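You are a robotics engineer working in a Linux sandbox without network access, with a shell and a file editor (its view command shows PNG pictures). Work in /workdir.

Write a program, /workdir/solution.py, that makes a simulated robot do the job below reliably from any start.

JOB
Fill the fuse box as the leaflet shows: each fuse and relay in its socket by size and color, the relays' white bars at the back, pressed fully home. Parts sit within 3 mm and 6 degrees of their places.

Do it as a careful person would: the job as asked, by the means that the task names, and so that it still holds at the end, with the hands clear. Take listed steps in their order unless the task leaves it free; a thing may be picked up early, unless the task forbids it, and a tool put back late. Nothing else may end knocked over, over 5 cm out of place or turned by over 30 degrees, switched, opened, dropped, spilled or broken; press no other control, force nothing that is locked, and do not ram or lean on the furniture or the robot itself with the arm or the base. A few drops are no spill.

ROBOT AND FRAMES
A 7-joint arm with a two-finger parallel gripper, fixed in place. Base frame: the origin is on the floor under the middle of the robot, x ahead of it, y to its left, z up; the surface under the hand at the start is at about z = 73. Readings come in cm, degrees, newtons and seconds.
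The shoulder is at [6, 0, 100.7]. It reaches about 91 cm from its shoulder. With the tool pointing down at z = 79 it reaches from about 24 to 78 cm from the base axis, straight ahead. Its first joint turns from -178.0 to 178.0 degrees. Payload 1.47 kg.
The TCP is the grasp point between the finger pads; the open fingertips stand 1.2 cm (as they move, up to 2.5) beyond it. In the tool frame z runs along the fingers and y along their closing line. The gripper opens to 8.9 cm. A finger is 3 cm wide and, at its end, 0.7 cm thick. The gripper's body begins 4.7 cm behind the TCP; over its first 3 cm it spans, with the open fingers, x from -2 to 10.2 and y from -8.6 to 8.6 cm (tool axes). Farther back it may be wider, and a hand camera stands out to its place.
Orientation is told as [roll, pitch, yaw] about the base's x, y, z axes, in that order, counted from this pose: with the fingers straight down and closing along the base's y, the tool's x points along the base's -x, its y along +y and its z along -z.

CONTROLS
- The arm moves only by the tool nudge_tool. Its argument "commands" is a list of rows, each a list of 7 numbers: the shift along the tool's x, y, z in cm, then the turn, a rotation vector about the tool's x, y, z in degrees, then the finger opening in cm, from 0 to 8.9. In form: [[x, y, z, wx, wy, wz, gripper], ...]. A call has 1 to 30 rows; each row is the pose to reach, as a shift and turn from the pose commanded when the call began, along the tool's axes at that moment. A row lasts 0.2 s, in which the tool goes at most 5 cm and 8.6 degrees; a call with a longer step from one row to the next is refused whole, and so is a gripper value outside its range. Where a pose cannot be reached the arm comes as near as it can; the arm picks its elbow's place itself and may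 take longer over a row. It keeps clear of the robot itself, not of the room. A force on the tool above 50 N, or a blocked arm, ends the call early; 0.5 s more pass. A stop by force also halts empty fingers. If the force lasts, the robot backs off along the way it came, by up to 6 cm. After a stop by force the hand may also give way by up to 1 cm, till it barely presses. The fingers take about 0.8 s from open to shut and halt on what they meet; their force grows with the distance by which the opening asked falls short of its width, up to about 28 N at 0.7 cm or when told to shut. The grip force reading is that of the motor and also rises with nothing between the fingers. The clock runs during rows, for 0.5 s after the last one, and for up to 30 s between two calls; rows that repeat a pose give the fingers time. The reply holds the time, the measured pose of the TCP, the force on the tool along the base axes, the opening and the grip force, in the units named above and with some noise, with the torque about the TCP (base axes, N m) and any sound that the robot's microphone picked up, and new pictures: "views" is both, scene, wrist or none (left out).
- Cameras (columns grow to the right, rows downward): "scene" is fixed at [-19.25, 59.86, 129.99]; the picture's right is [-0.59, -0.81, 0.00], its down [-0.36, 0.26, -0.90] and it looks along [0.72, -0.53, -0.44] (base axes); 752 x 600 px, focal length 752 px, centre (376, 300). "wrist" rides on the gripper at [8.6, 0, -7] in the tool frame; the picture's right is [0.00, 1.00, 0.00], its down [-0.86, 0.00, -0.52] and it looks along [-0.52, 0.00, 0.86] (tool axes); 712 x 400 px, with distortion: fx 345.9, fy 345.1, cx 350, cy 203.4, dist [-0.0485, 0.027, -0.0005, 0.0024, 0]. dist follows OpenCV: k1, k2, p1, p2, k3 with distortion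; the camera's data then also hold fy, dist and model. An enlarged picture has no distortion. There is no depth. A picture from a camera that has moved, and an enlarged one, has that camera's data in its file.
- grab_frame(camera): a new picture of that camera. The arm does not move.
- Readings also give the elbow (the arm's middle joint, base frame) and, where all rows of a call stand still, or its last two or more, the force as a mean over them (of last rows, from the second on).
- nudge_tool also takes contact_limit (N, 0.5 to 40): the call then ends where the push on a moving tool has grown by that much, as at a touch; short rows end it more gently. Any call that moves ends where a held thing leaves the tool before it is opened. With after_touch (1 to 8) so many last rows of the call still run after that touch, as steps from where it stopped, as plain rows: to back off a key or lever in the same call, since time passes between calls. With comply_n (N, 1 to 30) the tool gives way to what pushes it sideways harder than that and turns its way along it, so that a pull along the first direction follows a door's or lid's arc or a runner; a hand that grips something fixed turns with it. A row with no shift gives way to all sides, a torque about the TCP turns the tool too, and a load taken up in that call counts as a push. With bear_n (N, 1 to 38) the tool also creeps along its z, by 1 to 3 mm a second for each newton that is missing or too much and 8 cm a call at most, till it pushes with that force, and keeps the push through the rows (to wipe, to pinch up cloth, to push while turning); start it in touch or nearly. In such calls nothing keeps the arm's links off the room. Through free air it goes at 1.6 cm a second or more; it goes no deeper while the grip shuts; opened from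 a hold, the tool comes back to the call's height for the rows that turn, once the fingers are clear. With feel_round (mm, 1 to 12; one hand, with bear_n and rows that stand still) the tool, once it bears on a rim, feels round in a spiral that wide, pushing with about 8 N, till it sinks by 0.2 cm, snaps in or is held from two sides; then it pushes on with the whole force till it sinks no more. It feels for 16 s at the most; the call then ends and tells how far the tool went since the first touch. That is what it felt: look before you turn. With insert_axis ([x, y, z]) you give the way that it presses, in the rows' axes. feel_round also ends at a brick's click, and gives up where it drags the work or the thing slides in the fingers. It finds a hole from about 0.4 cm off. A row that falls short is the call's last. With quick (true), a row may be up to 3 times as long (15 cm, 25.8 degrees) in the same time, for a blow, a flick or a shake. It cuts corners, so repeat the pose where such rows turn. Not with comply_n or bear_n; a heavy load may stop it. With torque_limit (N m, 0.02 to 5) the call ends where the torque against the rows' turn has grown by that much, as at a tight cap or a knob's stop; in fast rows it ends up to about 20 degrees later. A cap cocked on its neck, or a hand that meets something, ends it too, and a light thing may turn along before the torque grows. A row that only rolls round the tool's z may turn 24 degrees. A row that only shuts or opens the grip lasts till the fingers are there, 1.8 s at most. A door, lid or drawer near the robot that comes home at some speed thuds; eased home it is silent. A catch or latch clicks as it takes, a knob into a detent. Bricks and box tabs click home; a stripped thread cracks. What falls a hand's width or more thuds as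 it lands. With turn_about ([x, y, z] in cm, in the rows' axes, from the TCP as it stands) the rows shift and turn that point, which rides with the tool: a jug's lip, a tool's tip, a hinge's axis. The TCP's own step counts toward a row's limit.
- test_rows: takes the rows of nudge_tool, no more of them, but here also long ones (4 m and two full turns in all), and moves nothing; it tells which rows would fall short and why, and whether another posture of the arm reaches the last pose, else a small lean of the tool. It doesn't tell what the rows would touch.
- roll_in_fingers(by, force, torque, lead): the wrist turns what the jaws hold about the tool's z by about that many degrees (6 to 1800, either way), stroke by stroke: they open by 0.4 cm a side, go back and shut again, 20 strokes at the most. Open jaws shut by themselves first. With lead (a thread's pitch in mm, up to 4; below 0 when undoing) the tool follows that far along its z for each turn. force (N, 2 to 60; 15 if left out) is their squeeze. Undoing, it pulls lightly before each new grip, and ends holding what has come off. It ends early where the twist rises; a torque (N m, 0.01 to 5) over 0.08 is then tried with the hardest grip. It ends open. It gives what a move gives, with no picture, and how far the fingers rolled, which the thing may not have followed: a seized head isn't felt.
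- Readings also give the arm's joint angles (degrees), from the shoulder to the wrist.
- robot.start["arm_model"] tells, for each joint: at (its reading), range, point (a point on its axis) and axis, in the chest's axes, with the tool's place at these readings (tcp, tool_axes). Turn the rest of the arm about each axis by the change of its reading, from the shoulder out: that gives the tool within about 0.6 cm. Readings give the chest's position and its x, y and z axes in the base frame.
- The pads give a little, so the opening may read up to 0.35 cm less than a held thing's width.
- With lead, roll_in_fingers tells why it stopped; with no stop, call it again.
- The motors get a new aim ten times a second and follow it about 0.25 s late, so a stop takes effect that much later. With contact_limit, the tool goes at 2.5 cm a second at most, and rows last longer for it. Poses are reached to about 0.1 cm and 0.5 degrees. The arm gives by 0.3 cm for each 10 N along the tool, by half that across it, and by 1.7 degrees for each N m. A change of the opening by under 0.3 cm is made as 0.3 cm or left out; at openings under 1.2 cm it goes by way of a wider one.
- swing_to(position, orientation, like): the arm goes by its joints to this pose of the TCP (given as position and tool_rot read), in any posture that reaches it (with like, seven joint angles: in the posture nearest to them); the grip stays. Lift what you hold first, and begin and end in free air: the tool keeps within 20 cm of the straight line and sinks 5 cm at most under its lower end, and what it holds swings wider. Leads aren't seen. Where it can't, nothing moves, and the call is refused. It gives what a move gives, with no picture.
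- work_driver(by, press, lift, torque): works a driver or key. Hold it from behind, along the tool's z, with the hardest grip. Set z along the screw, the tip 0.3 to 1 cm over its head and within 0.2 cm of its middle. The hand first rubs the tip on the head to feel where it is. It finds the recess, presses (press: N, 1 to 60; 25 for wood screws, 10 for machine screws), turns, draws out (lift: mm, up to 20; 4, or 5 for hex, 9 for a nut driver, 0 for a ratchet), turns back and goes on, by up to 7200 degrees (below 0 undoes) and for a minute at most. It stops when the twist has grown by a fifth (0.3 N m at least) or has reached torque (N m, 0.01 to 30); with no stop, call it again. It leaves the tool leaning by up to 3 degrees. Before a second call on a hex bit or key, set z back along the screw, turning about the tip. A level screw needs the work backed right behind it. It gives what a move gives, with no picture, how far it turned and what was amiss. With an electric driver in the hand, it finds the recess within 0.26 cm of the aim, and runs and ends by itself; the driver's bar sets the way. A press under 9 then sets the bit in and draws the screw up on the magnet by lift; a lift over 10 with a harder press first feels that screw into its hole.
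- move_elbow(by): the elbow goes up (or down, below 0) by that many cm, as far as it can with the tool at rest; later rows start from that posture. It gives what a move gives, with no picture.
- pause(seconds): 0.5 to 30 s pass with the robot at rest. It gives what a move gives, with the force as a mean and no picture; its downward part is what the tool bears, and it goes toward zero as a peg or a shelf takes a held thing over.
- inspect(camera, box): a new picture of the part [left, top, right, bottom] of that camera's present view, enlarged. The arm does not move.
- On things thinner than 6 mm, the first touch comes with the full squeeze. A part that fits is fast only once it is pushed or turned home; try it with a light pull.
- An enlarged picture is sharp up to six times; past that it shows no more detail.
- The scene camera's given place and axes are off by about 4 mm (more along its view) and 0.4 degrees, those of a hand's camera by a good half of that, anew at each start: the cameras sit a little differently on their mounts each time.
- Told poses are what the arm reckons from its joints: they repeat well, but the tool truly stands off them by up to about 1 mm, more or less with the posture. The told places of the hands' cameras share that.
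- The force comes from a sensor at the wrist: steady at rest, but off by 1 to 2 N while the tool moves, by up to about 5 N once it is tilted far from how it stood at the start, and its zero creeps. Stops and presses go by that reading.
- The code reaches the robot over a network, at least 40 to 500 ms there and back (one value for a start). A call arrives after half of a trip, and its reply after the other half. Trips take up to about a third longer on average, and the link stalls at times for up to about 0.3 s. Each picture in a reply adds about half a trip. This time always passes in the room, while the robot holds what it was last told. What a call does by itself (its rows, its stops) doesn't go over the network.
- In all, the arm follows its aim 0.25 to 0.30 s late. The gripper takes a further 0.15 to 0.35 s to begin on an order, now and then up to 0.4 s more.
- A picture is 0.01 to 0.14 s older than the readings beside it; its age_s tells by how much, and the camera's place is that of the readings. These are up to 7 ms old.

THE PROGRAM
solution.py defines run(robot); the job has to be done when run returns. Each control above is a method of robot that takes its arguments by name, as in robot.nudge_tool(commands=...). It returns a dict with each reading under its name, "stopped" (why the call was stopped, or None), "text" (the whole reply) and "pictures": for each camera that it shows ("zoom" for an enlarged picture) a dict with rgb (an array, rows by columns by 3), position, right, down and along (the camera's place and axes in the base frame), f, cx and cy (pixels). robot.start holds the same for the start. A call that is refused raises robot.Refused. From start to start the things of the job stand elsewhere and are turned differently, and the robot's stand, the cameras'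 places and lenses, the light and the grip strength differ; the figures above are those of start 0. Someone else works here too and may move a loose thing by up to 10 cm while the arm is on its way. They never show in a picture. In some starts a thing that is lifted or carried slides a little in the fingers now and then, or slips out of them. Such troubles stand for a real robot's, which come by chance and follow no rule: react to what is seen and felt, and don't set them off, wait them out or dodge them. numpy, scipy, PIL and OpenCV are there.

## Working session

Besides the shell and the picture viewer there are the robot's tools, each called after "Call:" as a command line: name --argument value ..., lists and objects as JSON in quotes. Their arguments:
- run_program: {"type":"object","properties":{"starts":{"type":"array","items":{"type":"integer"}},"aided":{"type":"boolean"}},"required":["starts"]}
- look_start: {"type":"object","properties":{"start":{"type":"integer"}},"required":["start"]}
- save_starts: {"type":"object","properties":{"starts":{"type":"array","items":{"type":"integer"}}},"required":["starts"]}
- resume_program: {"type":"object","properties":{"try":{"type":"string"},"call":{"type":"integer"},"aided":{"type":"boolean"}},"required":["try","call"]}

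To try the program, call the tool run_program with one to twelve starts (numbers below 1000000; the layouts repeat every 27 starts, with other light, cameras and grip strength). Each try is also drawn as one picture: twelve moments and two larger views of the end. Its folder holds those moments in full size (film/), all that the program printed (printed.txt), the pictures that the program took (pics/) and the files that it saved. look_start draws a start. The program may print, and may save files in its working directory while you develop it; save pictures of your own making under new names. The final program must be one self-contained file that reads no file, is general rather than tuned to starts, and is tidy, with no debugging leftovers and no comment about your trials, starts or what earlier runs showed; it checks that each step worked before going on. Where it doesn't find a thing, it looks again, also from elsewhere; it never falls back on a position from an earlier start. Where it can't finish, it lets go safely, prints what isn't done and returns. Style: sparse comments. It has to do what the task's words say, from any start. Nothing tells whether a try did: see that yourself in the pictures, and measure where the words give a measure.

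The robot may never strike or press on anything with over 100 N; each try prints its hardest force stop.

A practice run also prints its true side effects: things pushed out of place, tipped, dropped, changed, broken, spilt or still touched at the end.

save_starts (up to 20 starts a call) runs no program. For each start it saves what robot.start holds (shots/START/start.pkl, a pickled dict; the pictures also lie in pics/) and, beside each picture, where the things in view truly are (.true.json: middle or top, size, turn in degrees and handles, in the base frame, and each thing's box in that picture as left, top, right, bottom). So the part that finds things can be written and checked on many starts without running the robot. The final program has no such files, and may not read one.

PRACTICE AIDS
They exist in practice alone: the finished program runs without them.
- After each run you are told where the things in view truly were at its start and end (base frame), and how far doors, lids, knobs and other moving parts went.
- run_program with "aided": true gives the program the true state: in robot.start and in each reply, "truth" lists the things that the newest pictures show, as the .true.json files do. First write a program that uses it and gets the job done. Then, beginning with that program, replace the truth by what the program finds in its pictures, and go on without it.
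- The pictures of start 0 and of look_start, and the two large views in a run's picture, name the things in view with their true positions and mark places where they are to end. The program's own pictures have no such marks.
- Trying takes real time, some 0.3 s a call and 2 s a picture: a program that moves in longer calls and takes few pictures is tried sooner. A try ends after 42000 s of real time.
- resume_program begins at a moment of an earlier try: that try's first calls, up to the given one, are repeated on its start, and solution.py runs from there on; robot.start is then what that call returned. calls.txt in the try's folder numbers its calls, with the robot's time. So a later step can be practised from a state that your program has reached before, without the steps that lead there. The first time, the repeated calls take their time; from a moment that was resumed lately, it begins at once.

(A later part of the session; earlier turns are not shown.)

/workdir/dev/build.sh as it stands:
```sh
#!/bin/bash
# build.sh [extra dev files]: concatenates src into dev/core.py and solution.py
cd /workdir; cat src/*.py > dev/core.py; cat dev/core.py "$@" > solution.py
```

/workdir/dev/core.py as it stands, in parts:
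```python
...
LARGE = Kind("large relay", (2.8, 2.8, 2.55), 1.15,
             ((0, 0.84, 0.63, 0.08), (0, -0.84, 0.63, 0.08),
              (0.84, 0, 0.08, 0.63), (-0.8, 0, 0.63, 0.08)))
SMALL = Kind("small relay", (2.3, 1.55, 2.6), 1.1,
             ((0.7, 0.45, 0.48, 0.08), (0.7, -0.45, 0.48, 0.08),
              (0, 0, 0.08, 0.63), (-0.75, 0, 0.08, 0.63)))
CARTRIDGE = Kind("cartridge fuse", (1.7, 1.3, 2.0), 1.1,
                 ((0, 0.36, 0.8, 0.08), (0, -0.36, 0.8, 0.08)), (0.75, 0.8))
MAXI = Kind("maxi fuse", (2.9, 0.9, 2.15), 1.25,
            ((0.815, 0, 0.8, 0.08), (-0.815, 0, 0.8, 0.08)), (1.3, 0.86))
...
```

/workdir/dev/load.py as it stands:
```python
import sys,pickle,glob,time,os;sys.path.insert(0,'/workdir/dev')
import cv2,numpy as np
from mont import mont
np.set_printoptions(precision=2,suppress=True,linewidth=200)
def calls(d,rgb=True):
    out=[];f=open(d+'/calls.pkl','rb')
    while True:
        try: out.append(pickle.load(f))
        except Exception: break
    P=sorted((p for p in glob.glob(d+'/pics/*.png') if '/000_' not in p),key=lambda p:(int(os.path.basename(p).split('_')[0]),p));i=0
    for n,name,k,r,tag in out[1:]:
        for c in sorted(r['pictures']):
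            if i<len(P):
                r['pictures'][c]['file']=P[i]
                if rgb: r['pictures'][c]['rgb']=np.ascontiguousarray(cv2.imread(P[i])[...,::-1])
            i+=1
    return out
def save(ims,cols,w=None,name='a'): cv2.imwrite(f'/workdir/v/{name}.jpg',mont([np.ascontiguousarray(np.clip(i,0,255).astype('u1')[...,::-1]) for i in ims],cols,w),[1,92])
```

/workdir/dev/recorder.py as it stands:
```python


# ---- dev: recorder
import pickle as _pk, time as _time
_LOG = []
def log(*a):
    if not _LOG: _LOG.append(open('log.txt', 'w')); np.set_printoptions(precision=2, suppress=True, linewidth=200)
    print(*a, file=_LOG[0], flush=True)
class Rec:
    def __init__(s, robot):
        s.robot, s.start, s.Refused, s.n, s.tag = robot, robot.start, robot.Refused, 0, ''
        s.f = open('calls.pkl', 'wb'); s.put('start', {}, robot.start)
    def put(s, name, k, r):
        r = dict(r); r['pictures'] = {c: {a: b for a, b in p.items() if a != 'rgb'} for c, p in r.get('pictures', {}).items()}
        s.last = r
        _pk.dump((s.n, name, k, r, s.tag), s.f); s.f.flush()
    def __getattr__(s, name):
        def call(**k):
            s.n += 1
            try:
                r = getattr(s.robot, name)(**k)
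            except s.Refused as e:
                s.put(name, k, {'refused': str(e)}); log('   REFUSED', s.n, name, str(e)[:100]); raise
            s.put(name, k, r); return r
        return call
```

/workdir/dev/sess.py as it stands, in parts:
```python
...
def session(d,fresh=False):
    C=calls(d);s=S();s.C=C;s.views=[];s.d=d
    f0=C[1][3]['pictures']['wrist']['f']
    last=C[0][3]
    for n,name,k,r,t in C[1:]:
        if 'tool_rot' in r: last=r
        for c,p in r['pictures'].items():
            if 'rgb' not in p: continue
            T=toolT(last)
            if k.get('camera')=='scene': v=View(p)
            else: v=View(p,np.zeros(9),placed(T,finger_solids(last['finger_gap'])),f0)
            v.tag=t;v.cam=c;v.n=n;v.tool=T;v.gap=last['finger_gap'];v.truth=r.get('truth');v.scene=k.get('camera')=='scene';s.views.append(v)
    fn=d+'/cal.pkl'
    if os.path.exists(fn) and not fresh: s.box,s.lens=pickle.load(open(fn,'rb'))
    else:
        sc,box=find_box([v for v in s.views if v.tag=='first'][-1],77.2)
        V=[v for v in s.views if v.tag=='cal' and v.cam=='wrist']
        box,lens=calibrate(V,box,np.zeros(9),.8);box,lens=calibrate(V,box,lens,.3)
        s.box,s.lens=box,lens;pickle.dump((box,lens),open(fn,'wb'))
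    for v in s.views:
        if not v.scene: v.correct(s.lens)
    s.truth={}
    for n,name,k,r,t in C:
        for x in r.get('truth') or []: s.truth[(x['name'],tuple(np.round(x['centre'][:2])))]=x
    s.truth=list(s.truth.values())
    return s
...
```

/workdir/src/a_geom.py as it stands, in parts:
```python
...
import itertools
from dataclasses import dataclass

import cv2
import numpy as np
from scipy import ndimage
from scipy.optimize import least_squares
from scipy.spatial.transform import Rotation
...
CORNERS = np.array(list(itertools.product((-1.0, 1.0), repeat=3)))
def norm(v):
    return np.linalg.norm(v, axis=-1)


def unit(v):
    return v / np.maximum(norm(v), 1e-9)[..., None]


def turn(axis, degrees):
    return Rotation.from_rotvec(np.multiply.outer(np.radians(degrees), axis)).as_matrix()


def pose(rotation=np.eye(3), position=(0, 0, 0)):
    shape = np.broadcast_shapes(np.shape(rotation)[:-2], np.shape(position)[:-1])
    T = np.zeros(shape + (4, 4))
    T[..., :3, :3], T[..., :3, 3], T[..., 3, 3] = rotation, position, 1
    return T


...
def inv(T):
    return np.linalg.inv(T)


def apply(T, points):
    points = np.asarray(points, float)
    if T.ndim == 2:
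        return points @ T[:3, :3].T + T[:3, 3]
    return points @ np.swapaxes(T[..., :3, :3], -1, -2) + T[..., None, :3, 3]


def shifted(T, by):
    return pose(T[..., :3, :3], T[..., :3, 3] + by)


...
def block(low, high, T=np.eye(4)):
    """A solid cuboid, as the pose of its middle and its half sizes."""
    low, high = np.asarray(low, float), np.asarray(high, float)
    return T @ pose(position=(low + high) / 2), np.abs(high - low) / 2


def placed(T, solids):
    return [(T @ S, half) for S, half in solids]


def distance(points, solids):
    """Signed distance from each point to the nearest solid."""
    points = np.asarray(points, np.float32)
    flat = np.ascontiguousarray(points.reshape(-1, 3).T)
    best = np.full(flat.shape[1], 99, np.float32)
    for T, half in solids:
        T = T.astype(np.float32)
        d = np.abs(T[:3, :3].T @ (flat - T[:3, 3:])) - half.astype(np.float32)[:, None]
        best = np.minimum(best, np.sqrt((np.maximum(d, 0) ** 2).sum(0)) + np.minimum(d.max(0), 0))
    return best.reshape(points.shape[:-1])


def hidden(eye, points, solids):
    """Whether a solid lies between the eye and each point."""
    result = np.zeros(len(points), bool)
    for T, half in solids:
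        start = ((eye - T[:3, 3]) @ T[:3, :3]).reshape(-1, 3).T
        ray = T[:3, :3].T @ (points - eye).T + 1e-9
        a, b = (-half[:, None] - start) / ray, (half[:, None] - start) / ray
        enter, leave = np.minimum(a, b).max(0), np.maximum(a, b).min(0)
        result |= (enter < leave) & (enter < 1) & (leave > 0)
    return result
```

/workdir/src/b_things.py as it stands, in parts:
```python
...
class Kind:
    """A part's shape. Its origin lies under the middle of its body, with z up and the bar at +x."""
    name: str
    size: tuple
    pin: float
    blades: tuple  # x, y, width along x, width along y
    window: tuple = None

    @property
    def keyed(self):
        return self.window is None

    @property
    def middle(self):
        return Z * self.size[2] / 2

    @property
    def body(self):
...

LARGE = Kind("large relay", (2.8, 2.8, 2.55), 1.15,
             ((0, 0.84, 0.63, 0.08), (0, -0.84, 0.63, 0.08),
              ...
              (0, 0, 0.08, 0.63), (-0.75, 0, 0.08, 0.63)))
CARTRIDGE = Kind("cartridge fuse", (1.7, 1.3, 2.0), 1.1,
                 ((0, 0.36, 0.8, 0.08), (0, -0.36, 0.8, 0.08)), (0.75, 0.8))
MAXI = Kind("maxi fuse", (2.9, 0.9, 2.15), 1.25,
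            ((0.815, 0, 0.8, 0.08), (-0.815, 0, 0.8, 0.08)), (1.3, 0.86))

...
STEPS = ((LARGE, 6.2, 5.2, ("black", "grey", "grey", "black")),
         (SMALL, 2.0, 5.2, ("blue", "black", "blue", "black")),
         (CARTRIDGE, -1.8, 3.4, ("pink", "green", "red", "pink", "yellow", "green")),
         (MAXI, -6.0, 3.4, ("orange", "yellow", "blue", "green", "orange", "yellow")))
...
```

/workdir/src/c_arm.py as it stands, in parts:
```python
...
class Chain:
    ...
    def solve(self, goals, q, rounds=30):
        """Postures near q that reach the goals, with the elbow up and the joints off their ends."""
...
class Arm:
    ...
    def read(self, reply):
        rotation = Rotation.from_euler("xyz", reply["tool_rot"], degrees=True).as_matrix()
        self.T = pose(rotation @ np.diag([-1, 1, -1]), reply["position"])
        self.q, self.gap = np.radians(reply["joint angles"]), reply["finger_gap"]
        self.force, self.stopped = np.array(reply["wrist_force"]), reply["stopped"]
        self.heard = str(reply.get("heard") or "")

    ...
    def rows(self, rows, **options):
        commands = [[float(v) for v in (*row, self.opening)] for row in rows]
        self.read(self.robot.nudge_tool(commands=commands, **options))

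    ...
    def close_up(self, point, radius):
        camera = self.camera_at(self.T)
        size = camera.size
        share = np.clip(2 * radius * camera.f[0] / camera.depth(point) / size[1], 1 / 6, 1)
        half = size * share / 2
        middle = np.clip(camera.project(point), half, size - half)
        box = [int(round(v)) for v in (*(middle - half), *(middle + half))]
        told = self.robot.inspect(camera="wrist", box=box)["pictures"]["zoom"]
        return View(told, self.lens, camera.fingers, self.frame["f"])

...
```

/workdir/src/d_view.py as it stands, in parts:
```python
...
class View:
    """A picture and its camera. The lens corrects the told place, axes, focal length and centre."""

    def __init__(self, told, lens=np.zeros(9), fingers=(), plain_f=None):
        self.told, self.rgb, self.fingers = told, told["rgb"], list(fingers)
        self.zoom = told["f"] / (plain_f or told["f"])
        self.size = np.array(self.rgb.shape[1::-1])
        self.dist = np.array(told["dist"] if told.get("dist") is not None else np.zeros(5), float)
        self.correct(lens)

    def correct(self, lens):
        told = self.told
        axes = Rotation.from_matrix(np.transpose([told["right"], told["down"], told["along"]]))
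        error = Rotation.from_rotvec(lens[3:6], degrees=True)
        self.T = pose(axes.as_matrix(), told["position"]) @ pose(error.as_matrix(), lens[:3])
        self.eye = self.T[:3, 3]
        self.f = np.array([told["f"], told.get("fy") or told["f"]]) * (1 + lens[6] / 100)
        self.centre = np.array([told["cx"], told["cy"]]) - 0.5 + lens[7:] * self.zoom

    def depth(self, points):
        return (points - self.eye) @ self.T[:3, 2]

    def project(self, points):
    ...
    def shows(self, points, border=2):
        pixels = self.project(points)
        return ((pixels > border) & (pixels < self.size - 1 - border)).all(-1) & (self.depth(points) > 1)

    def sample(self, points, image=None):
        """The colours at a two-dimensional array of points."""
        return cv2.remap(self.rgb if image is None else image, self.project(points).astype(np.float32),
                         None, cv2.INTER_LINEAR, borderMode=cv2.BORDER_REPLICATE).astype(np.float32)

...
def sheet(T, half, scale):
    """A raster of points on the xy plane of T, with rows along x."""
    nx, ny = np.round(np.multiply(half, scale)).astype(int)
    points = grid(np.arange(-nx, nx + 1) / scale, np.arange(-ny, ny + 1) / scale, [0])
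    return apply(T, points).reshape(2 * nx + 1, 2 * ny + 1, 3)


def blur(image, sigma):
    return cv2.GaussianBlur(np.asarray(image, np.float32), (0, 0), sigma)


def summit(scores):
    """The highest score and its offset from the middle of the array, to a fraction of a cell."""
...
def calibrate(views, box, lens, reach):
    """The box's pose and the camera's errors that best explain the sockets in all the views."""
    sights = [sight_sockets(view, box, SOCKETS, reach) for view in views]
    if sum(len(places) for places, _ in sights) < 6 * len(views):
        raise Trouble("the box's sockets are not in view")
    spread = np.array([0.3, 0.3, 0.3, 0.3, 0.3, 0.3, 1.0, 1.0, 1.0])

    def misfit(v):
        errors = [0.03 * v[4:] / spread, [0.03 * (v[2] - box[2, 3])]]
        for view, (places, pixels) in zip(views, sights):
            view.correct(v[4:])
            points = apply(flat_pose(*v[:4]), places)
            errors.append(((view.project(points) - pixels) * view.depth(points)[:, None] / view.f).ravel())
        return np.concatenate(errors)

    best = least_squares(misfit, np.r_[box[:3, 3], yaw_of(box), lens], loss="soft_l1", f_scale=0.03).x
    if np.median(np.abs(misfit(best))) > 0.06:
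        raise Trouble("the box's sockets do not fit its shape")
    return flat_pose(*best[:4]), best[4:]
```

View /workdir/v/a.jpg

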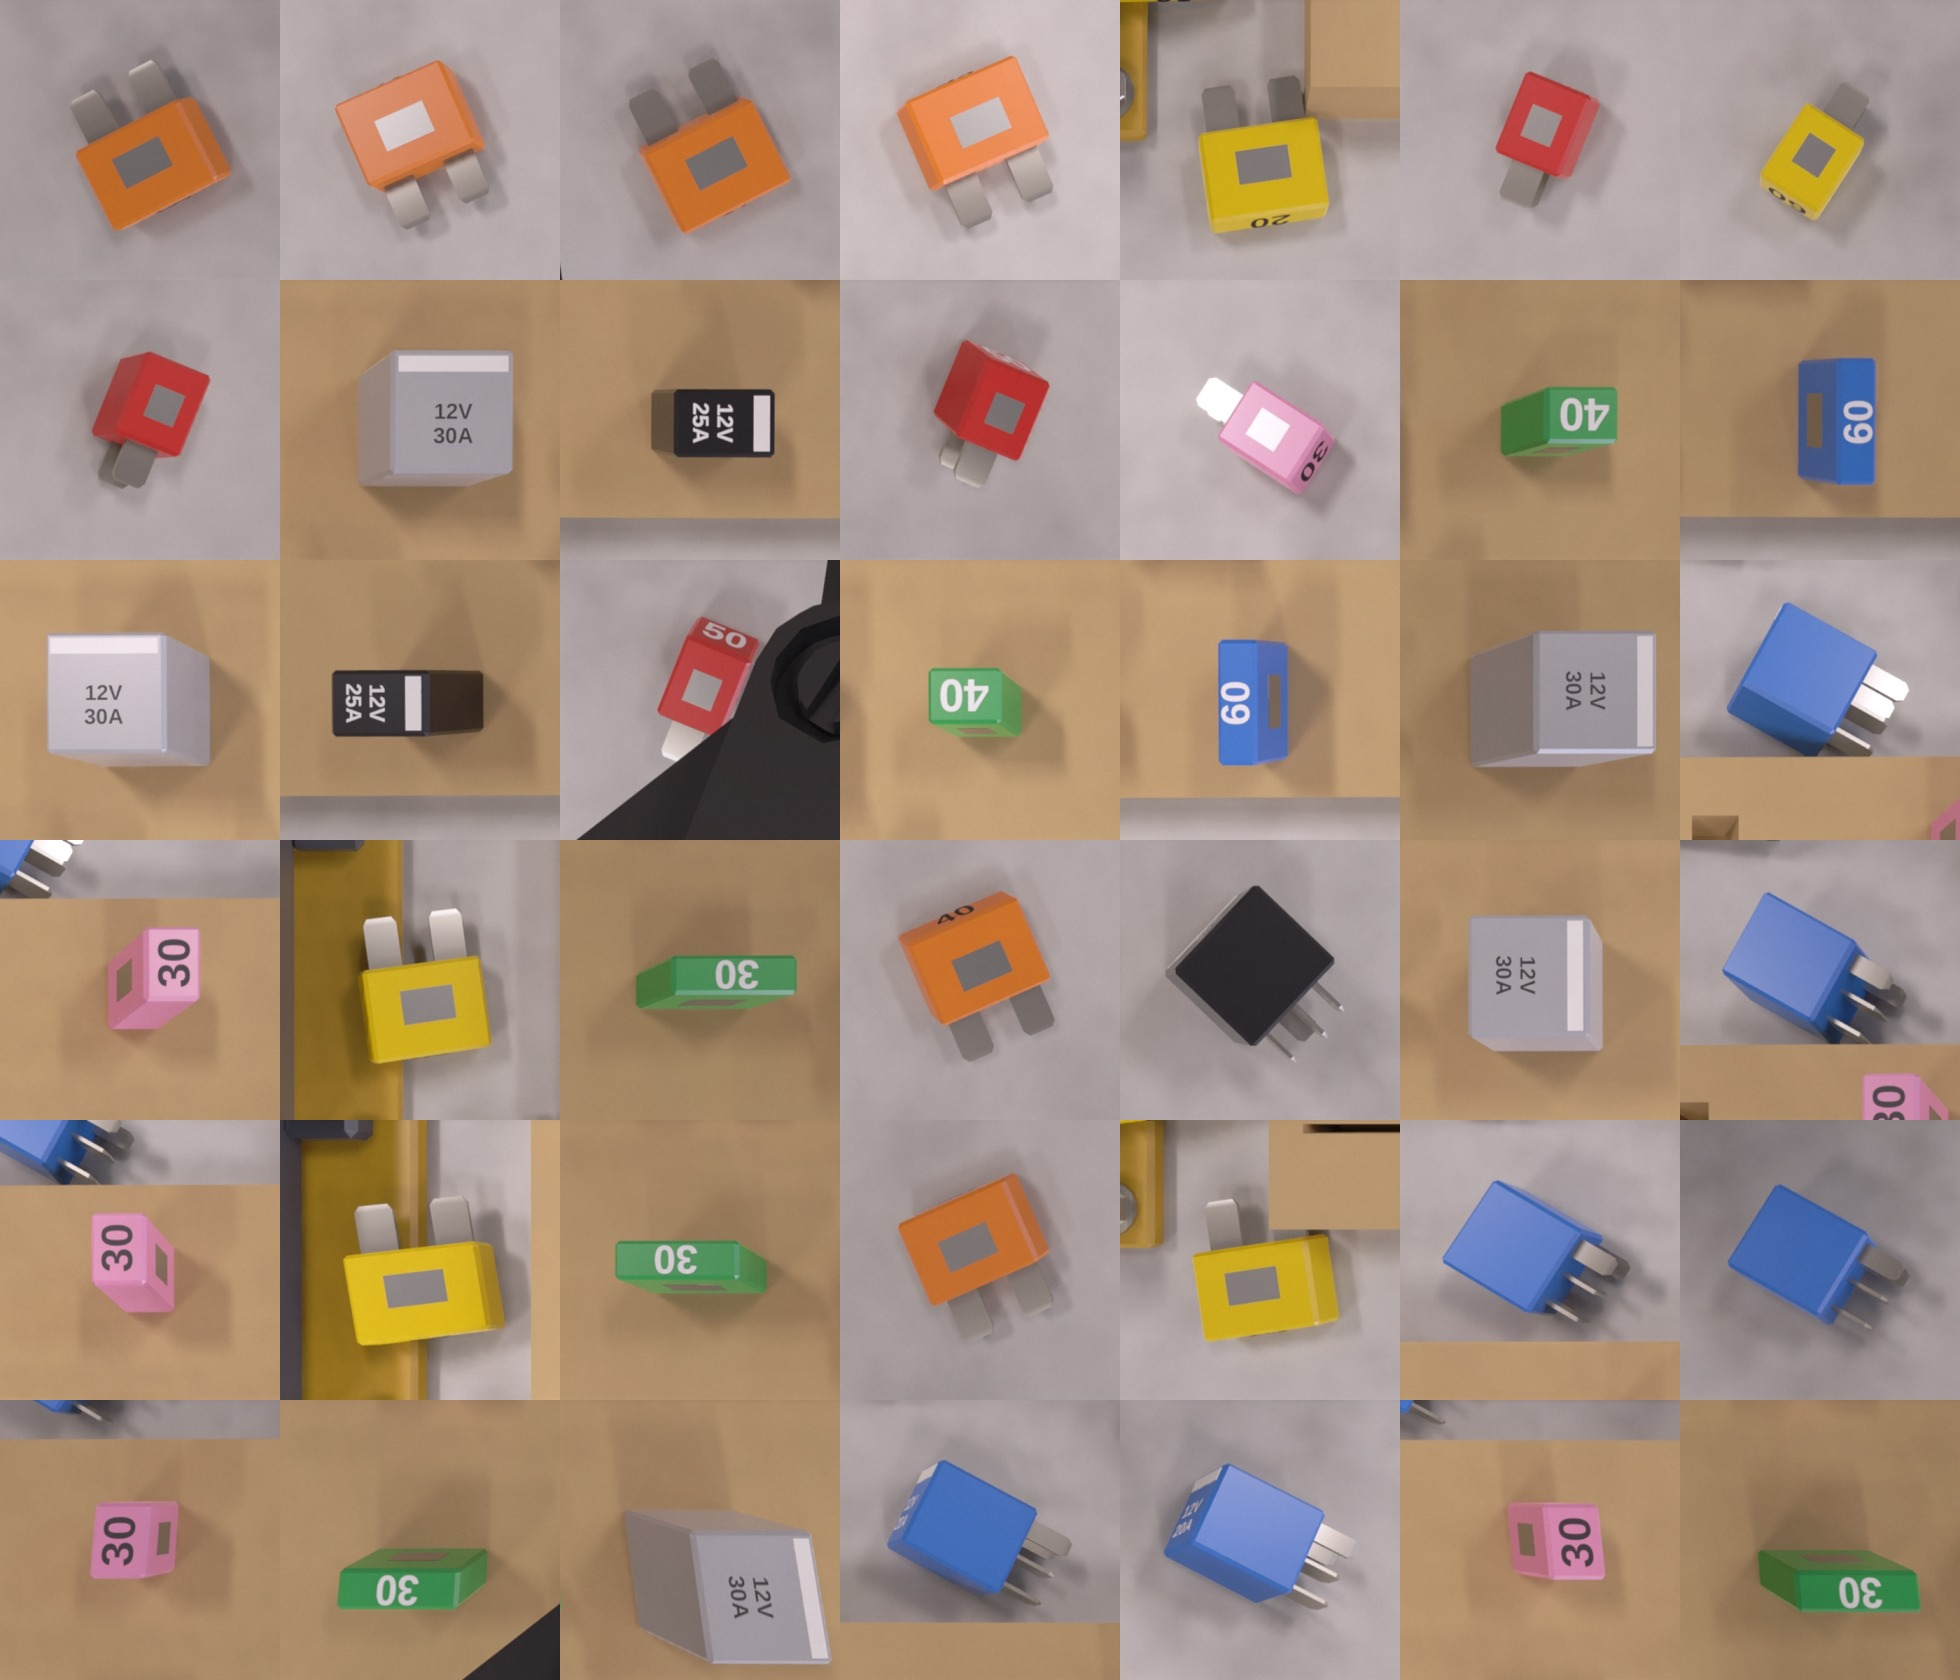

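```bash
cd /workdir && python - <<'E'
s=open('src/a_geom.py').read()
s=s.replace("from dataclasses import dataclass\n","from dataclasses import dataclass\nfrom functools import cached_property\n")
s=s.replace("from scipy import ndimage\n","from numpy.lib.stride_tricks import sliding_window_view\nfrom scipy import ndimage\n")
s=s.replace('''def distance(points, solids):''','''def grown(solids, by):
    return [(T, half + by) for T, half in solids]


def corners(solids):
    return np.concatenate([apply(T, CORNERS * half) for T, half in solids])


def near(point, solids, reach):
    return [solid for solid in solids if distance(point, [solid]) < reach]


def distance(points, solids):''')
s=s.replace('''def hidden(eye, points, solids):''','''def separation(T, a, b):
    """The gap between a cuboid at the origin and one at each of the poses T, by their half sizes."""
    R, t = T[:, :3, :3], T[:, :3, 3]
    S, j, k = np.abs(R), [1, 2, 0], [2, 0, 1]
    faces = np.maximum(np.abs(t) - a - S @ b, np.abs((t[:, None] @ R)[:, 0]) - a @ S - b)
    edges = (np.abs(t[:, k, None] * R[:, j] - t[:, j, None] * R[:, k]) - a[j, None] * S[:, k]
             - a[k, None] * S[:, j] - b[j] * S[:, :, k] - b[k] * S[:, :, j])
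    return np.maximum(faces.max(1), ((edges - 1e-3) / np.sqrt(1.000001 - R ** 2)).max((1, 2)))


def clearance(poses, solids, obstacles, most=1.0):
    """The least gap between the obstacles and the solids, carried to each of the poses."""
    gaps = np.full(len(poses), float(most))
    for S, half in solids:
        live = np.flatnonzero(gaps > -0.3)
        T = poses[live] @ S
        for obstacle in obstacles:
            close = distance(T[:, :3, 3], [obstacle]) - norm(half) < gaps[live]
            if close.any():
                gap = separation(inv(obstacle[0]) @ T[close], obstacle[1], half)
                gaps[live[close]] = np.minimum(gaps[live[close]], gap)
    return gaps


def edges(solid, chamfer=0.0, spacing=0.25):
    """Points along a solid's edges, each with its stretch of the edge and the two faces' normals."""
    (T, half), rows = solid, []
    for along, a, b in itertools.permutations(np.eye(3)):
        length = 2 * (half @ along - 0.15)
        count = int(np.ceil(length / spacing))
        for n, m, i in itertools.product((a, -a), (b, -b), range(count)):
            point = along * length * ((i + 0.5) / count - 0.5) + n * half + m * (half - chamfer)
            rows.append((point, along * length / count, n, unit(n + m)))
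    return carried(T, np.array(rows))


def carried(T, outline):
    outline = (outline.reshape(-1, 3) @ T[:3, :3].T).reshape(outline.shape)
    outline[:, 0] += T[:3, 3]
    return outline


def hidden(eye, points, solids):''')
open('src/a_geom.py','w').write(s)

s=open('src/b_things.py').read()
a=s.index("    @property\n    def body");b=s.index("LARGE = ")
s=s[:a]+'''    @cached_property
    def body(self):
        return pose(position=self.middle), np.array(self.size) / 2

    @cached_property
    def prongs(self):
        return [block((x - a / 2, y - b / 2, -self.pin), (x + a / 2, y + b / 2, 0))
                for x, y, a, b in self.blades]

    @cached_property
    def solids(self):
        return [self.body, block(corners(self.prongs).min(0), corners(self.prongs).max(0))]

    @cached_property
    def prints(self):
        """A relay's white bar, or a fuse's two windows."""
        x, y, z = self.body[1]
        if self.keyed:
            return [block((x - 0.48, 0.12 - y, 2 * z), (x - 0.12, y - 0.12, 2 * z + 0.01))]
        width, low, high = self.window
        return [block((-width / 2, side * y, low), (width / 2, side * (y + 0.01), high)) for side in (-1, 1)]

    @cached_property
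    def outline(self):
        return np.concatenate([edges(self.body, 0.08)] + [edges(s) for s in self.prongs + self.prints])


'''+s[b:]
s=s.replace("(0.75, 0.8))","(0.75, 0.5, 1.3))").replace("(1.3, 0.86))","(1.3, 0.54, 1.4))")
open('src/b_things.py','w').write(s)

s=open('src/d_view.py').read()
s=s.replace('''The lens corrects the told place, axes, focal length and centre."""''','''The lens corrects the told place and axes."""''')
s=s.replace("lens=np.zeros(9), fingers=(), plain_f=None):","lens=np.zeros(6), fingers=()):")
s=s.replace('''        self.zoom = told["f"] / (plain_f or told["f"])
''','''        self.f = np.array([told["f"], told.get("fy") or told["f"]])
        self.centre = np.array([told["cx"], told["cy"]]) - 0.5
''')
s=s.replace('''        self.f = np.array([told["f"], told.get("fy") or told["f"]]) * (1 + lens[6] / 100)
        self.centre = np.array([told["cx"], told["cy"]]) - 0.5 + lens[7:] * self.zoom
''','')
s=s.replace("    spread = np.array([0.3, 0.3, 0.3, 0.3, 0.3, 0.3, 1.0, 1.0, 1.0])\n","").replace("0.03 * v[4:] / spread","0.1 * v[4:]")
open('src/d_view.py','w').write(s)
s=open('src/c_arm.py').read()
s=s.replace("np.zeros(9)","np.zeros(6)").replace(', camera.fingers, self.frame["f"])',', camera.fingers)')
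open('src/c_arm.py','w').write(s)
s=open('dev/sess.py').read()
s=s.replace("np.zeros(9)","np.zeros(6)").replace(",f0)",")")
open('dev/sess.py','w').write(s)
E
rm runs/*/cal.pkl
cat > src/e_fit.py <<'E'
# ---------------------------------------------------------------- fitting shapes to pictures

def contour(view, outline, blockers):
    """The points of an outline that show as edges, and their stretches."""
    sight = view.eye - outline[:, 0]
    rim = outline[((outline[:, 2] * sight).sum(1) > 0) != ((outline[:, 3] * sight).sum(1) > 0)]
    rim = rim[~hidden(view.eye, rim[:, 0], blockers)]
    return rim[:, 0], rim[:, 1]


def match_edges(view, points, stretches, reach):
    """The picture's edge near each point: its direction from there, distance, strength and length."""
    sight = unit(points - view.eye)
    across = np.cross(sight, stretches)
    length, across = norm(across), unit(across)
    step = max(0.7 * np.median(view.depth(points)) / view.f[0], 0.012)
    steps = np.arange(-np.ceil(reach / step) - 3, np.ceil(reach / step) + 4) * step
    line = points[:, None] + steps[:, None] * across[:, None]
    colours = np.mean([view.sample(line + t * stretches[:, None]) for t in np.linspace(-0.4, 0.4, 5)], 0)
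    slope = norm(ndimage.gaussian_filter1d(np.log(colours + 40), 1.2, axis=1, order=1, mode="nearest"))
    a, b, c = slope[:, :-2], slope[:, 1:-1], slope[:, 2:]
    offsets = steps[1:-1] + step * np.clip(0.5 * (a - c) / np.minimum(a - 2 * b + c, -1e-9), -1, 1)
    strength = b ** 2 / (b ** 2 + 0.02 ** 2) * ((b >= a) & (b >= c))
    best = np.arange(len(points)), (strength * np.exp(-(offsets / reach) ** 2)).argmax(1)
    return across, offsets[best], strength[best], length


def fit_outline(views, outline, body, T, blockers, reaches, slack=(1.0, 20.0)):
    """Moves a shape onto the pictures' edges. Gives its pose, the share of its contour that is
    found, and the contour's length. The slack, in cm and degrees, holds it near where it began."""
    start, pivot = T, body[0][:3, 3]
    hold = np.diag(0.02 / np.r_[np.ones(3) * slack[0], np.ones(3) * np.radians(slack[1])]) ** 2
    for i, reach in enumerate([*reaches, reaches[-1]]):
        solids, shape, matches = placed(T, grown([body], -0.06)) + blockers, carried(T, outline), []
        for view in views:
            points, stretches = contour(view, shape, solids + view.fingers)
            shown = view.shows(points, 5)
            if shown.any():
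                matches.append((points[shown], *match_edges(view, points[shown], stretches[shown], reach)))
        if not matches:
            return T, 0.0, 0.0
        points, across, offsets, strength, length = map(np.concatenate, zip(*matches))
        weights = length * strength * np.exp(-(offsets / reach / 0.8) ** 2)
        if i == len(reaches):
            return T, weights.sum() / length.sum(), length.sum()
        middle = apply(T, pivot)
        J = np.c_[across, np.cross(points - middle, across)]
        moved = np.r_[middle - apply(start, pivot), Rotation.from_matrix(T[:3, :3] @ start[:3, :3].T).as_rotvec()]
        step = np.linalg.solve(J.T * weights @ J + hold, J.T @ (weights * offsets) - hold @ moved)
        R = Rotation.from_rotvec(step[3:]).as_matrix()
        T = pose(R, middle + step[:3] - R @ middle) @ T


@dataclass(eq=False)
class Part:
    kind: Kind
    T: np.ndarray
    share: float = 0.0
    length: float = 0.0
    colour: str = None

    @property
    def middle(self):
        return apply(self.T, self.kind.middle)

    @property
    def solids(self):
        return placed(self.T, self.kind.solids)

    @property
    def evidence(self):
        return (self.share - 0.35) * self.length


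ROUGH, FINE = (0.35, 0.3, 0.25, 0.2, 0.15, 0.1, 0.08, 0.06), (0.15, 0.1, 0.08, 0.06, 0.06)


def fit_part(views, kind, T, blockers, reaches=ROUGH, slack=(1.0, 20.0)):
    return Part(kind, *fit_outline(views, kind.outline, kind.body, T, blockers, reaches, slack))


def edge_maps(view, centre, scale):
    """The picture's edges, laid on a level plane and sorted into twelve directions."""
    image = blur(np.log(view.sample(sheet(pose(position=centre), (7, 7), 3 * scale)) + 40), 0.9)
    gx, gy = np.gradient(image, axis=(0, 1))
    tensor = ((gx + 1j * gy) ** 2).sum(-1)
    strength, maps = np.abs(tensor) / (np.abs(tensor) + 0.025 ** 2), []
    for k in range(12):
        aligned = strength * np.maximum(-np.cos(np.angle(tensor) - k * np.pi / 6), 0) ** 3
        maps.append(blur(cv2.dilate(aligned.astype(np.float32), np.ones((3, 3))), 1.5)[::3, ::3])
    return np.array(maps)


def rests(kind):
    """The turns that put each of a part's faces down."""
    sides = [turn(X, 90), turn(Y, 90)] + ([turn(X, -90), turn(Y, -90)] if kind.keyed else [])
    return [np.eye(3), *sides, turn(X, 180)]


def resting(kind, R, spot, sunk=False):
    """The pose of a part that rests on a spot, turned by R; a sunk one has its blades in a hole."""
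    lowest = (corners([kind.body] if sunk else kind.solids) @ R[2]).min()
    return pose(R, spot - (R @ kind.middle) * (1, 1, 0) - Z * lowest)


def likely_poses(views, centre, guesses, blockers, count):
    """Slides each guessed kind and pose over the pictures, and gives those that match best."""
    scale, reach = 10, 15
    windows = [sliding_window_view(edge_maps(view, centre, scale) - 0.35, (2 * reach + 1,) * 2, (1, 2))
               for view in views]
    found = []
    for kind, T in guesses:
        shape, solids = carried(T, kind.outline), placed(T, grown([kind.body], -0.06))
        solids += near(apply(T, -Z * kind.pin / 2), blockers, -0.3) if T[2, 2] > 0.99 else []
        scores = 0
        for view, window in zip(views, windows):
            points, stretches = contour(view, shape, solids)
            a, b = (view.eye + (p - view.eye) * (centre[2] - view.eye[2]) / (p - view.eye)[:, 2:]
                    for p in (points, points + stretches))
            k = np.round(np.arctan2((b - a)[:, 1], (b - a)[:, 0]) * 12 / np.pi).astype(int) % 12
            i, j = np.clip(np.round((a - centre + 7)[:, :2] * scale - reach), 0, window.shape[1] - 1).T.astype(int)
            scores = scores + np.tensordot(norm(b - a).astype(np.float32), window[k, i, j], 1)
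        score, offset = summit(scores)
        found.append((score, kind, shifted(T, (*offset / scale, 0))))
    return [item[1:] for item in sorted(found, key=lambda item: -item[0])[:count]]


def best_turned(views, part, blockers):
    """The best of the poses in which the part's body would look the same."""
    size, fits = np.array(part.kind.size), [part]
    for R in Rotation.create_group("O").as_matrix():
        if np.abs(np.abs(R) @ size - size).max() < 0.45:
            T = part.T @ pose(R, part.kind.middle - R @ part.kind.middle)
            fits.append(fit_part(views, part.kind, T, blockers, (0.25, *FINE)))
    return max(fits, key=lambda fit: fit.evidence)


def recognise(views, centre, levels, blockers):
    """The part that the close-ups show near the centre, resting at one of the levels."""
    guesses = []
    for (kind, *_), (z, holed), yaw in itertools.product(STEPS, levels, range(0, 360, 10)):
        spot = np.r_[centre[:2], z]
        guesses += [(kind, resting(kind, turn(Z, yaw) @ R, spot)) for R in rests(kind)]
        guesses += [(kind, resting(kind, turn(Z, yaw), spot, sunk=True))] * holed
    fits = [fit_part(views, kind, T, blockers) for kind, T in likely_poses(views, centre, guesses, blockers, 16)]
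    return best_turned(views, max(fits, key=lambda fit: fit.evidence), blockers)


E
dev/build.sh dev/recorder.py dev/collect.py
cd dev; cat >> sess.py <<'E'
def draw(v,part,blockers=[],size=300,rad=3.0,txt=None):
    im=v.rgb.copy()
    p,st=contour(v,carried(part.T,part.kind.outline),placed(part.T,grown([part.kind.body],-.06))+blockers+v.fingers)
    c=v.project(part.middle);k=size/(2*rad*v.f[0]/v.depth(part.middle))
    M=np.array([[k,0,size/2-k*c[0]],[0,k,size/2-k*c[1]]]);im=cv2.warpAffine(im,M,(size,size),flags=cv2.INTER_CUBIC)
    for a,b in zip(v.project(p-st*.25),v.project(p+st*.25)):
        cv2.line(im,tuple(((M@[*a,1])*16).astype(int).tolist()),tuple(((M@[*b,1])*16).astype(int).tolist()),(0,255,255),1,cv2.LINE_AA,4)
    cv2.putText(im,txt or f'{part.kind.name[:5]} {part.share:.2f} {part.length:.0f} {part.colour or ""}',(3,14),0,.5,(255,255,255),1,cv2.LINE_AA)
    return im
E
cat > t7.py <<'E'
from sess import *
ims=[];out=[]
for d in sys.argv[1:]:
  s=session('/workdir/runs/'+d)
  G={}
  for v in s.views:
    if isinstance(v.tag,tuple): G.setdefault((v.tag[1]['name'],tuple(v.tag[1]['centre'])),[]).append(v)
  for (name,c),V in G.items():
    t=V[0].tag[1];c=np.array(c);t0=time.time()
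    if len(V)<2: continue
    st=t['tilt']<20;bl=[block(c-[9,9,9],[c[0]+9,c[1]+9,74.8])] if st else []
    cen=np.r_[c[:2]+np.random.uniform(-.7,.7,2),75.8 if st else 74]
    p=recognise(V[:3],cen,[(74.85,True)] if st else [(73,False)],bl)
    ctr=apply(p.T,[0,0,(p.kind.size[2]-p.kind.pin)/2])
    print(f'{name:22s} {p.kind.name:15s} n{len(V)} sh {p.share:.2f} L {p.length:.0f}',ctr-c,t['tilt'],round(np.degrees(np.arccos(p.T[2,2])),1),round(time.time()-t0,1))
    ims.append(draw(V[0],p,bl));out.append((d,[v.n for v in V],p.kind.name,p.T,st,p.share))
save(ims[:24],6)
pickle.dump(out,open('/tmp/fits_%s.pkl'%sys.argv[1],'wb'))
E
python t7.py 011_start5
```

```text
orange maxi fuse       maxi fuse       n2 sh 0.77 L 35 [ 0.03 -0.04  0.02] 90 90.4 0.7
orange maxi fuse       maxi fuse       n4 sh 0.73 L 52 [ 0.03 -0.02  0.08] 90 90.3 0.9
yellow maxi fuse       maxi fuse       n2 sh 0.59 L 33 [ 0.04  0.01 -0.02] 90 91.0 0.7
red cartridge fuse     cartridge fuse  n4 sh 0.66 L 40 [ 0.01 -0.    0.03] 90 90.5 1.0
grey large relay       large relay     n4 sh 0.69 L 47 [ 0.02 -0.08  0.01] 0 0.8 1.5
black small relay      small relay     n2 sh 0.80 L 20 [ 0.01 -0.08  0.03] 0 0.7 0.7
pink cartridge fuse    cartridge fuse  n2 sh 0.66 L 25 [ 0.09  0.04 -0.01] 90 92.8 0.7
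green cartridge fuse   cartridge fuse  n4 sh 0.64 L 26 [ 0.02 -0.1   1.1 ] 0 178.2 1.1
blue maxi fuse         maxi fuse       n2 sh 0.84 L 20 [ 0.04 -0.08 -0.01] 0 0.4 0.7
grey large relay       large relay     n3 sh 0.81 L 48 [ 0.01 -0.05  0.06] 0 0.8 1.6
blue small relay       small relay     n4 sh 0.72 L 51 [ 0.03  0.02 -0.02] 90 91.4 1.1
pink cartridge fuse    cartridge fuse  n4 sh 0.77 L 22 [-0.   -0.04 -0.02] 0 0.5 1.1
yellow maxi fuse       maxi fuse       n2 sh 0.86 L 35 [-0.04 -0.02 -0.01] 92 92.1 0.7
green maxi fuse        maxi fuse       n4 sh 0.81 L 29 [-0.   -0.06 -0.09] 0 0.5 1.0
blue small relay       small relay     n2 sh 0.81 L 33 [ 0.01 -0.08 -0.01] 90 90.5 0.7
black large relay      large relay     n2 sh 0.74 L 37 [ 0.04 -0.04  0.02] 90 89.9 1.0
black small relay      small relay     n2 sh 0.86 L 32 [-0.02 -0.02  0.02] 90 91.2 0.7
```

View /workdir/v/a.jpg

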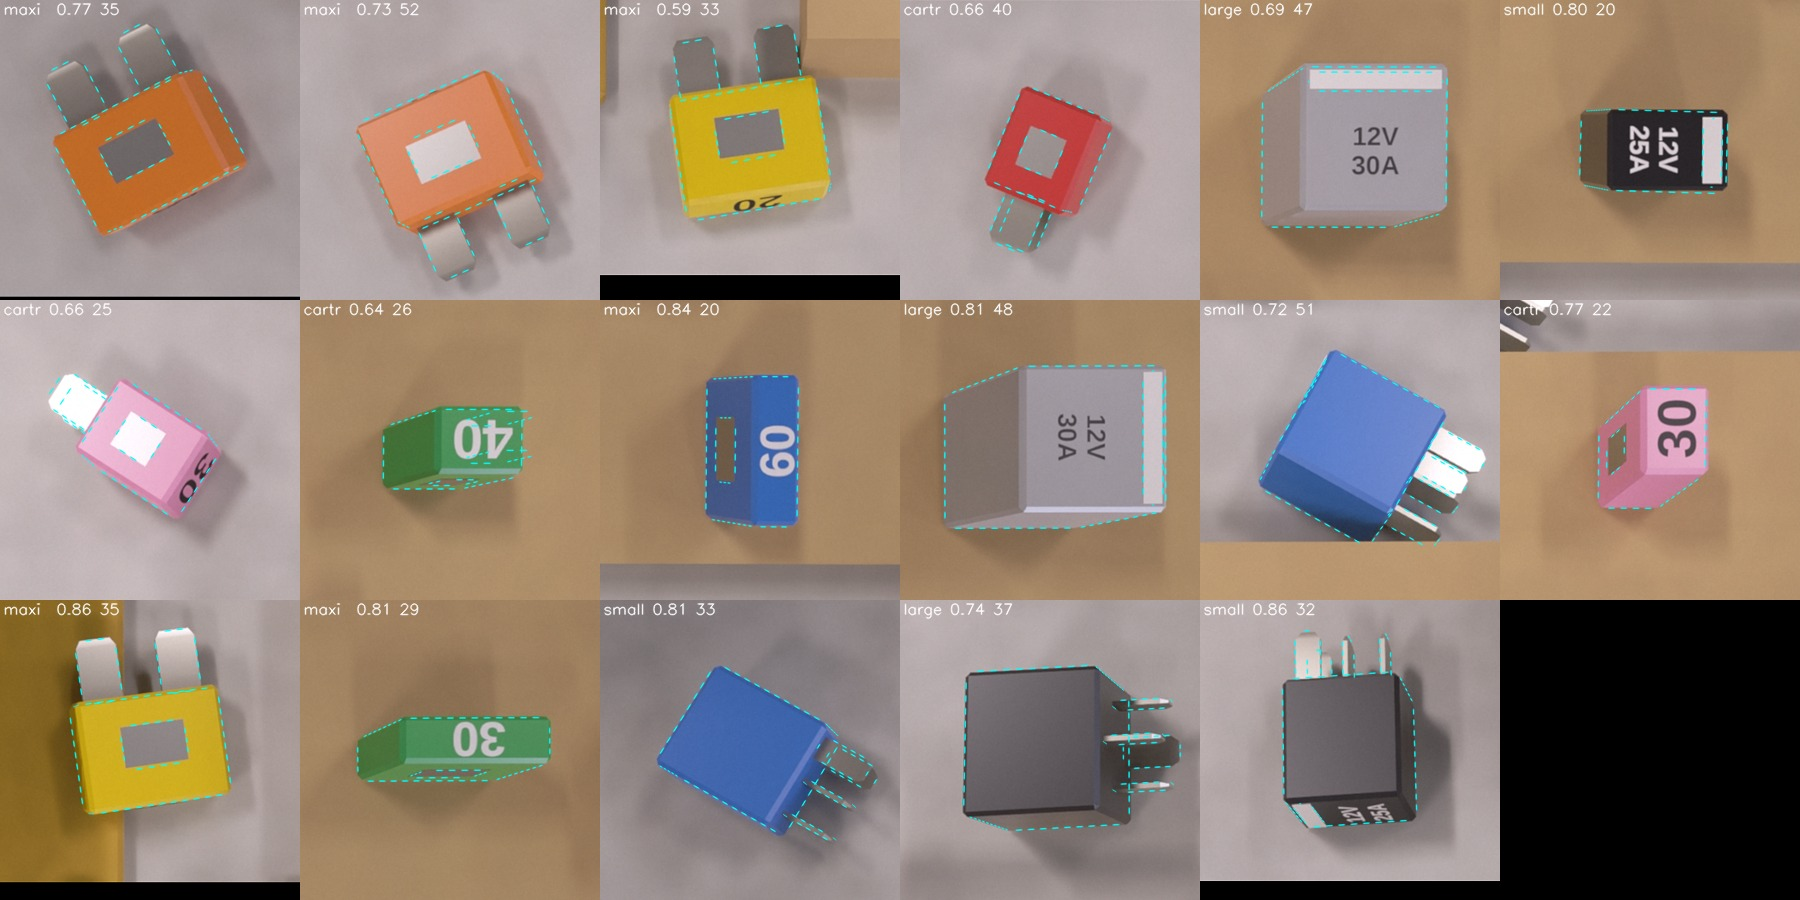

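```bash
cd /workdir/dev && export OMP_NUM_THREADS=1 && (python t7.py 011_start0 011_start2 011_start3 011_start4 011_start5 011_start6 > /tmp/o1 & python t7.py 011_start7 011_start11 011_start14 011_start16 011_start19 011_start26 > /tmp/o2; wait); cat /tmp/o1 /tmp/o2 | wc -l; cat /tmp/o1 /tmp/o2 | python -c "
import sys,re
for l in sys.stdin:
    e=[abs(float(x)) for x in re.search(r'\[(.*)\]',l).group(1).split()]
    if max(e)>.2 or l[23:38].strip() not in l[:23] or float(re.search(r'sh (\S+)',l).group(1))<.55: print(l,end='')
"
cat > t8.py <<'E'
from sess import *
F=sum([pickle.load(open(f,'rb')) for f in ('/tmp/fits_011_start0.pkl','/tmp/fits_011_start7.pkl')],[])
KS={k.name:k for k in (LARGE,SMALL,CARTRIDGE,MAXI)}
data={n:[] for n in KS};cur=None
for d,ns,kn,T,st,sh in F:
    if d!=cur: s=session('/workdir/runs/'+d);cur=d
    if sh>.62 and T[2,2]>-.5 and len(data[kn])<60: data[kn].append([[v for v in s.views if v.n in ns],T,st])
def model(k,p):
    sx,sy,sz,ch,pin=p[:5];body=(pose(position=(0,0,sz/2)),np.array([sx,sy,sz])/2)
    if k is LARGE: w,t,a,b,c=p[8:];bl=[(0,a,w,t),(0,-a,w,t),(b,0,t,w),(c,0,w,t)]
    if k is SMALL: w,t,w2,a,b,c,e=p[8:];bl=[(a,b,w2,t),(a,-b,w2,t),(c,0,t,w),(e,0,t,w)]
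    if k is CARTRIDGE: w,t,a=p[8:];bl=[(0,a,w,t),(0,-a,w,t)]
    if k is MAXI: w,t,a=p[8:];bl=[(a,0,w,t),(-a,0,w,t)]
    pr=[block((x-a/2,y-b/2,-pin),(x+a/2,y+b/2,0)) for x,y,a,b in bl]
    if k.keyed: pr+=[block((p[5],-p[7],sz),(p[6],p[7],sz+.01))]
    else: pr+=[block((-p[5]/2,s*sy/2,p[6]),(p[5]/2,s*(sy/2+.01),p[7])) for s in (-1,1)]
    return np.concatenate([edges(body,ch,.2371)]+[edges(x,0,.2371) for x in pr]),body
P0={LARGE:[2.8,2.8,2.55,.08,1.15,.92,1.28,1.28,.63,.08,.84,.84,-.8],SMALL:[2.3,1.55,2.6,.08,1.1,.67,1.03,.655,.63,.08,.48,.7,.45,0,-.75],CARTRIDGE:[1.7,1.3,2,.08,1.1,.75,.5,1.3,.8,.08,.36],MAXI:[2.9,.9,2.15,.08,1.25,1.3,.54,1.4,.8,.08,.815]}
for kn,k in KS.items():
    p=np.array(P0[k])
    for it in range(4):
        o,body=model(k,p);D=np.stack([(model(k,p+1e-6*e)[0][:,0]-o[:,0])/1e-6 for e in np.eye(len(p))],-1)
        H=np.eye(len(p))*.5;g=np.zeros(len(p));shs=[]
        for item in data[kn]:
            V,T,st=item;c=T[:3,3];bl=[block(c-[9,9,9],[c[0]+9,c[1]+9,74.8])] if st else []
            T,sh,L=fit_outline(V,o,body,T,bl,FINE);item[1]=T;shs.append(sh)
            sh_=carried(T,o);A=np.zeros((6+len(p),)*2);b=np.zeros(6+len(p))
            for v in V:
                si=v.eye-sh_[:,0];m=(((sh_[:,2]*si).sum(1)>0)!=((sh_[:,3]*si).sum(1)>0))&~hidden(v.eye,sh_[:,0],placed(T,grown([body],-.06))+bl+v.fingers)&v.shows(sh_[:,0],5)
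                if not m.any(): continue
                ac,off,stn,ln=match_edges(v,sh_[m,0],sh_[m,1],.07);w=ln*stn*np.exp(-(off/.05)**2)
                J=np.c_[ac,np.cross(sh_[m,0]-c,ac),np.einsum('ni,nij->nj',ac@T[:3,:3],D[m])]
                A+=J.T*w@J;b+=J.T@(w*off)
            Q=A[6:,:6]@np.linalg.inv(A[:6,:6]);H+=A[6:,6:]-Q@A[:6,6:];g+=b[6:]-Q@b[:6]
        p=p+1.3*np.linalg.solve(H,g)
    print(kn,len(shs),np.mean(shs).round(3),p.round(3).tolist())
    print('  standing z',np.median([T[2,3] for V,T,st in data[kn] if st]).round(3),'lying z',np.median([T[2,3] for V,T,st in data[kn] if not st]).round(3))
E
python t8.py
```

```text
171
red cartridge fuse     cartridge fuse  n3 sh 0.56 L 40 [ 0.02 -0.14  0.27] 90 91.5 1.1
yellow cartridge fuse  cartridge fuse  n3 sh 0.51 L 40 [-0.09 -0.   -0.48] 90 90.6 1.1
green cartridge fuse   cartridge fuse  n4 sh 0.54 L 27 [ 0.04 -0.15  1.18] 0 177.7 1.2
yellow cartridge fuse  cartridge fuse  n2 sh 0.70 L 22 [ 0.05 -0.09  1.15] 0 178.6 0.8
green cartridge fuse   cartridge fuse  n4 sh 0.64 L 26 [ 0.02 -0.1   1.1 ] 0 178.2 1.1
grey large relay       large relay     n2 sh 0.68 L 37 [-0.09  0.02  0.24] 90 89.0 1.1
green cartridge fuse   cartridge fuse  n2 sh 0.75 L 27 [ 0.06 -0.    0.23] 90 89.1 0.8
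pink cartridge fuse    cartridge fuse  n2 sh 0.54 L 26 [-0.13 -0.06  0.17] 90 92.7 0.8
pink cartridge fuse    cartridge fuse  n2 sh 0.72 L 25 [0.03 0.03 0.22] 90 92.5 0.7
large relay 39 0.789 [2.801, 2.813, 2.6, 0.105, 1.089, 0.907, 1.281, 1.26, 0.64, 0.092, 0.839, 0.835, -0.81]
  standing z 74.798 lying z 74.4
small relay 40 0.798 [2.295, 1.542, 2.594, 0.087, 1.091, 0.654, 1.03, 0.648, 0.663, 0.083, 0.484, 0.7, 0.45, -0.002, -0.752]
  standing z 74.779 lying z 73.772
cartridge fuse 50 0.751 [1.688, 1.29, 2.045, 0.067, 1.055, 0.76, 0.55, 1.36, 0.822, -0.005, 0.352]
  standing z 74.828 lying z 73.656
maxi fuse 29 0.816 [2.896, 0.905, 2.2, 0.1, 1.195, 1.291, 0.59, 1.404, 0.806, 0.054, 0.812]
  standing z 74.8 lying z 73.432
```

```bash
cd /workdir && python - <<'E'
s=open('src/b_things.py').read()
s=s.replace("(2.8, 2.8, 2.55), 1.15","(2.8, 2.8, 2.6), 1.1").replace("(1.7, 1.3, 2.0), 1.1","(1.7, 1.3, 2.1), 1.0").replace("(0.75, 0.5, 1.3)","(0.76, 0.6, 1.4)").replace("(2.9, 0.9, 2.15), 1.25","(2.9, 0.9, 2.2), 1.2").replace("(1.3, 0.54, 1.4)","(1.3, 0.6, 1.4)")
s=s.replace("(x - 0.48, 0.12 - y, 2 * z), (x - 0.12, y - 0.12,","(x - 0.49, 0.13 - y, 2 * z), (x - 0.12, y - 0.13,").replace("edges(self.body, 0.08)","edges(self.body, 0.1)")
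open('src/b_things.py','w').write(s)
s=open('src/e_fit.py').read()
s=s.replace("-0.06)","-0.07)")
open('src/e_fit.py','w').write(s)
E
dev/build.sh dev/recorder.py dev/collect.py; cd dev; export OMP_NUM_THREADS=1;  (python t7.py 011_start0 011_start2 011_start3 011_start4 011_start5 011_start6 > /tmp/o1 & python t7.py 011_start7 011_start11 011_start14 011_start16 011_start19 011_start26 > /tmp/o2; wait)
sed -i 's/CARTRIDGE:\[1.7,1.3,2,.08,1.1,.75,.5,1.3,.8,.08,.36\]/CARTRIDGE:[1.7,1.3,2.1,.1,1.0,.76,.6,1.4,.8,.08,.36]/; s/^for kn,k in KS.items():/for kn,k in list(KS.items())[2:3]:/; s/-.06/-.07/' t8.py; sed -i 's/-.06/-.07/' sess.py
cat >> t8.py <<'E'
save([draw(v,Part(k,T),size=480,rad=2.2) for V,T,st in data[kn] if not st for v in V[:1]][:12],4)
E
python t8.py
```

```text
cartridge fuse 49 0.759 [1.697, 1.298, 2.087, 0.089, 1.01, 0.76, 0.584, 1.394, 0.814, 0.032, 0.353]
  standing z 74.801 lying z 73.657
```

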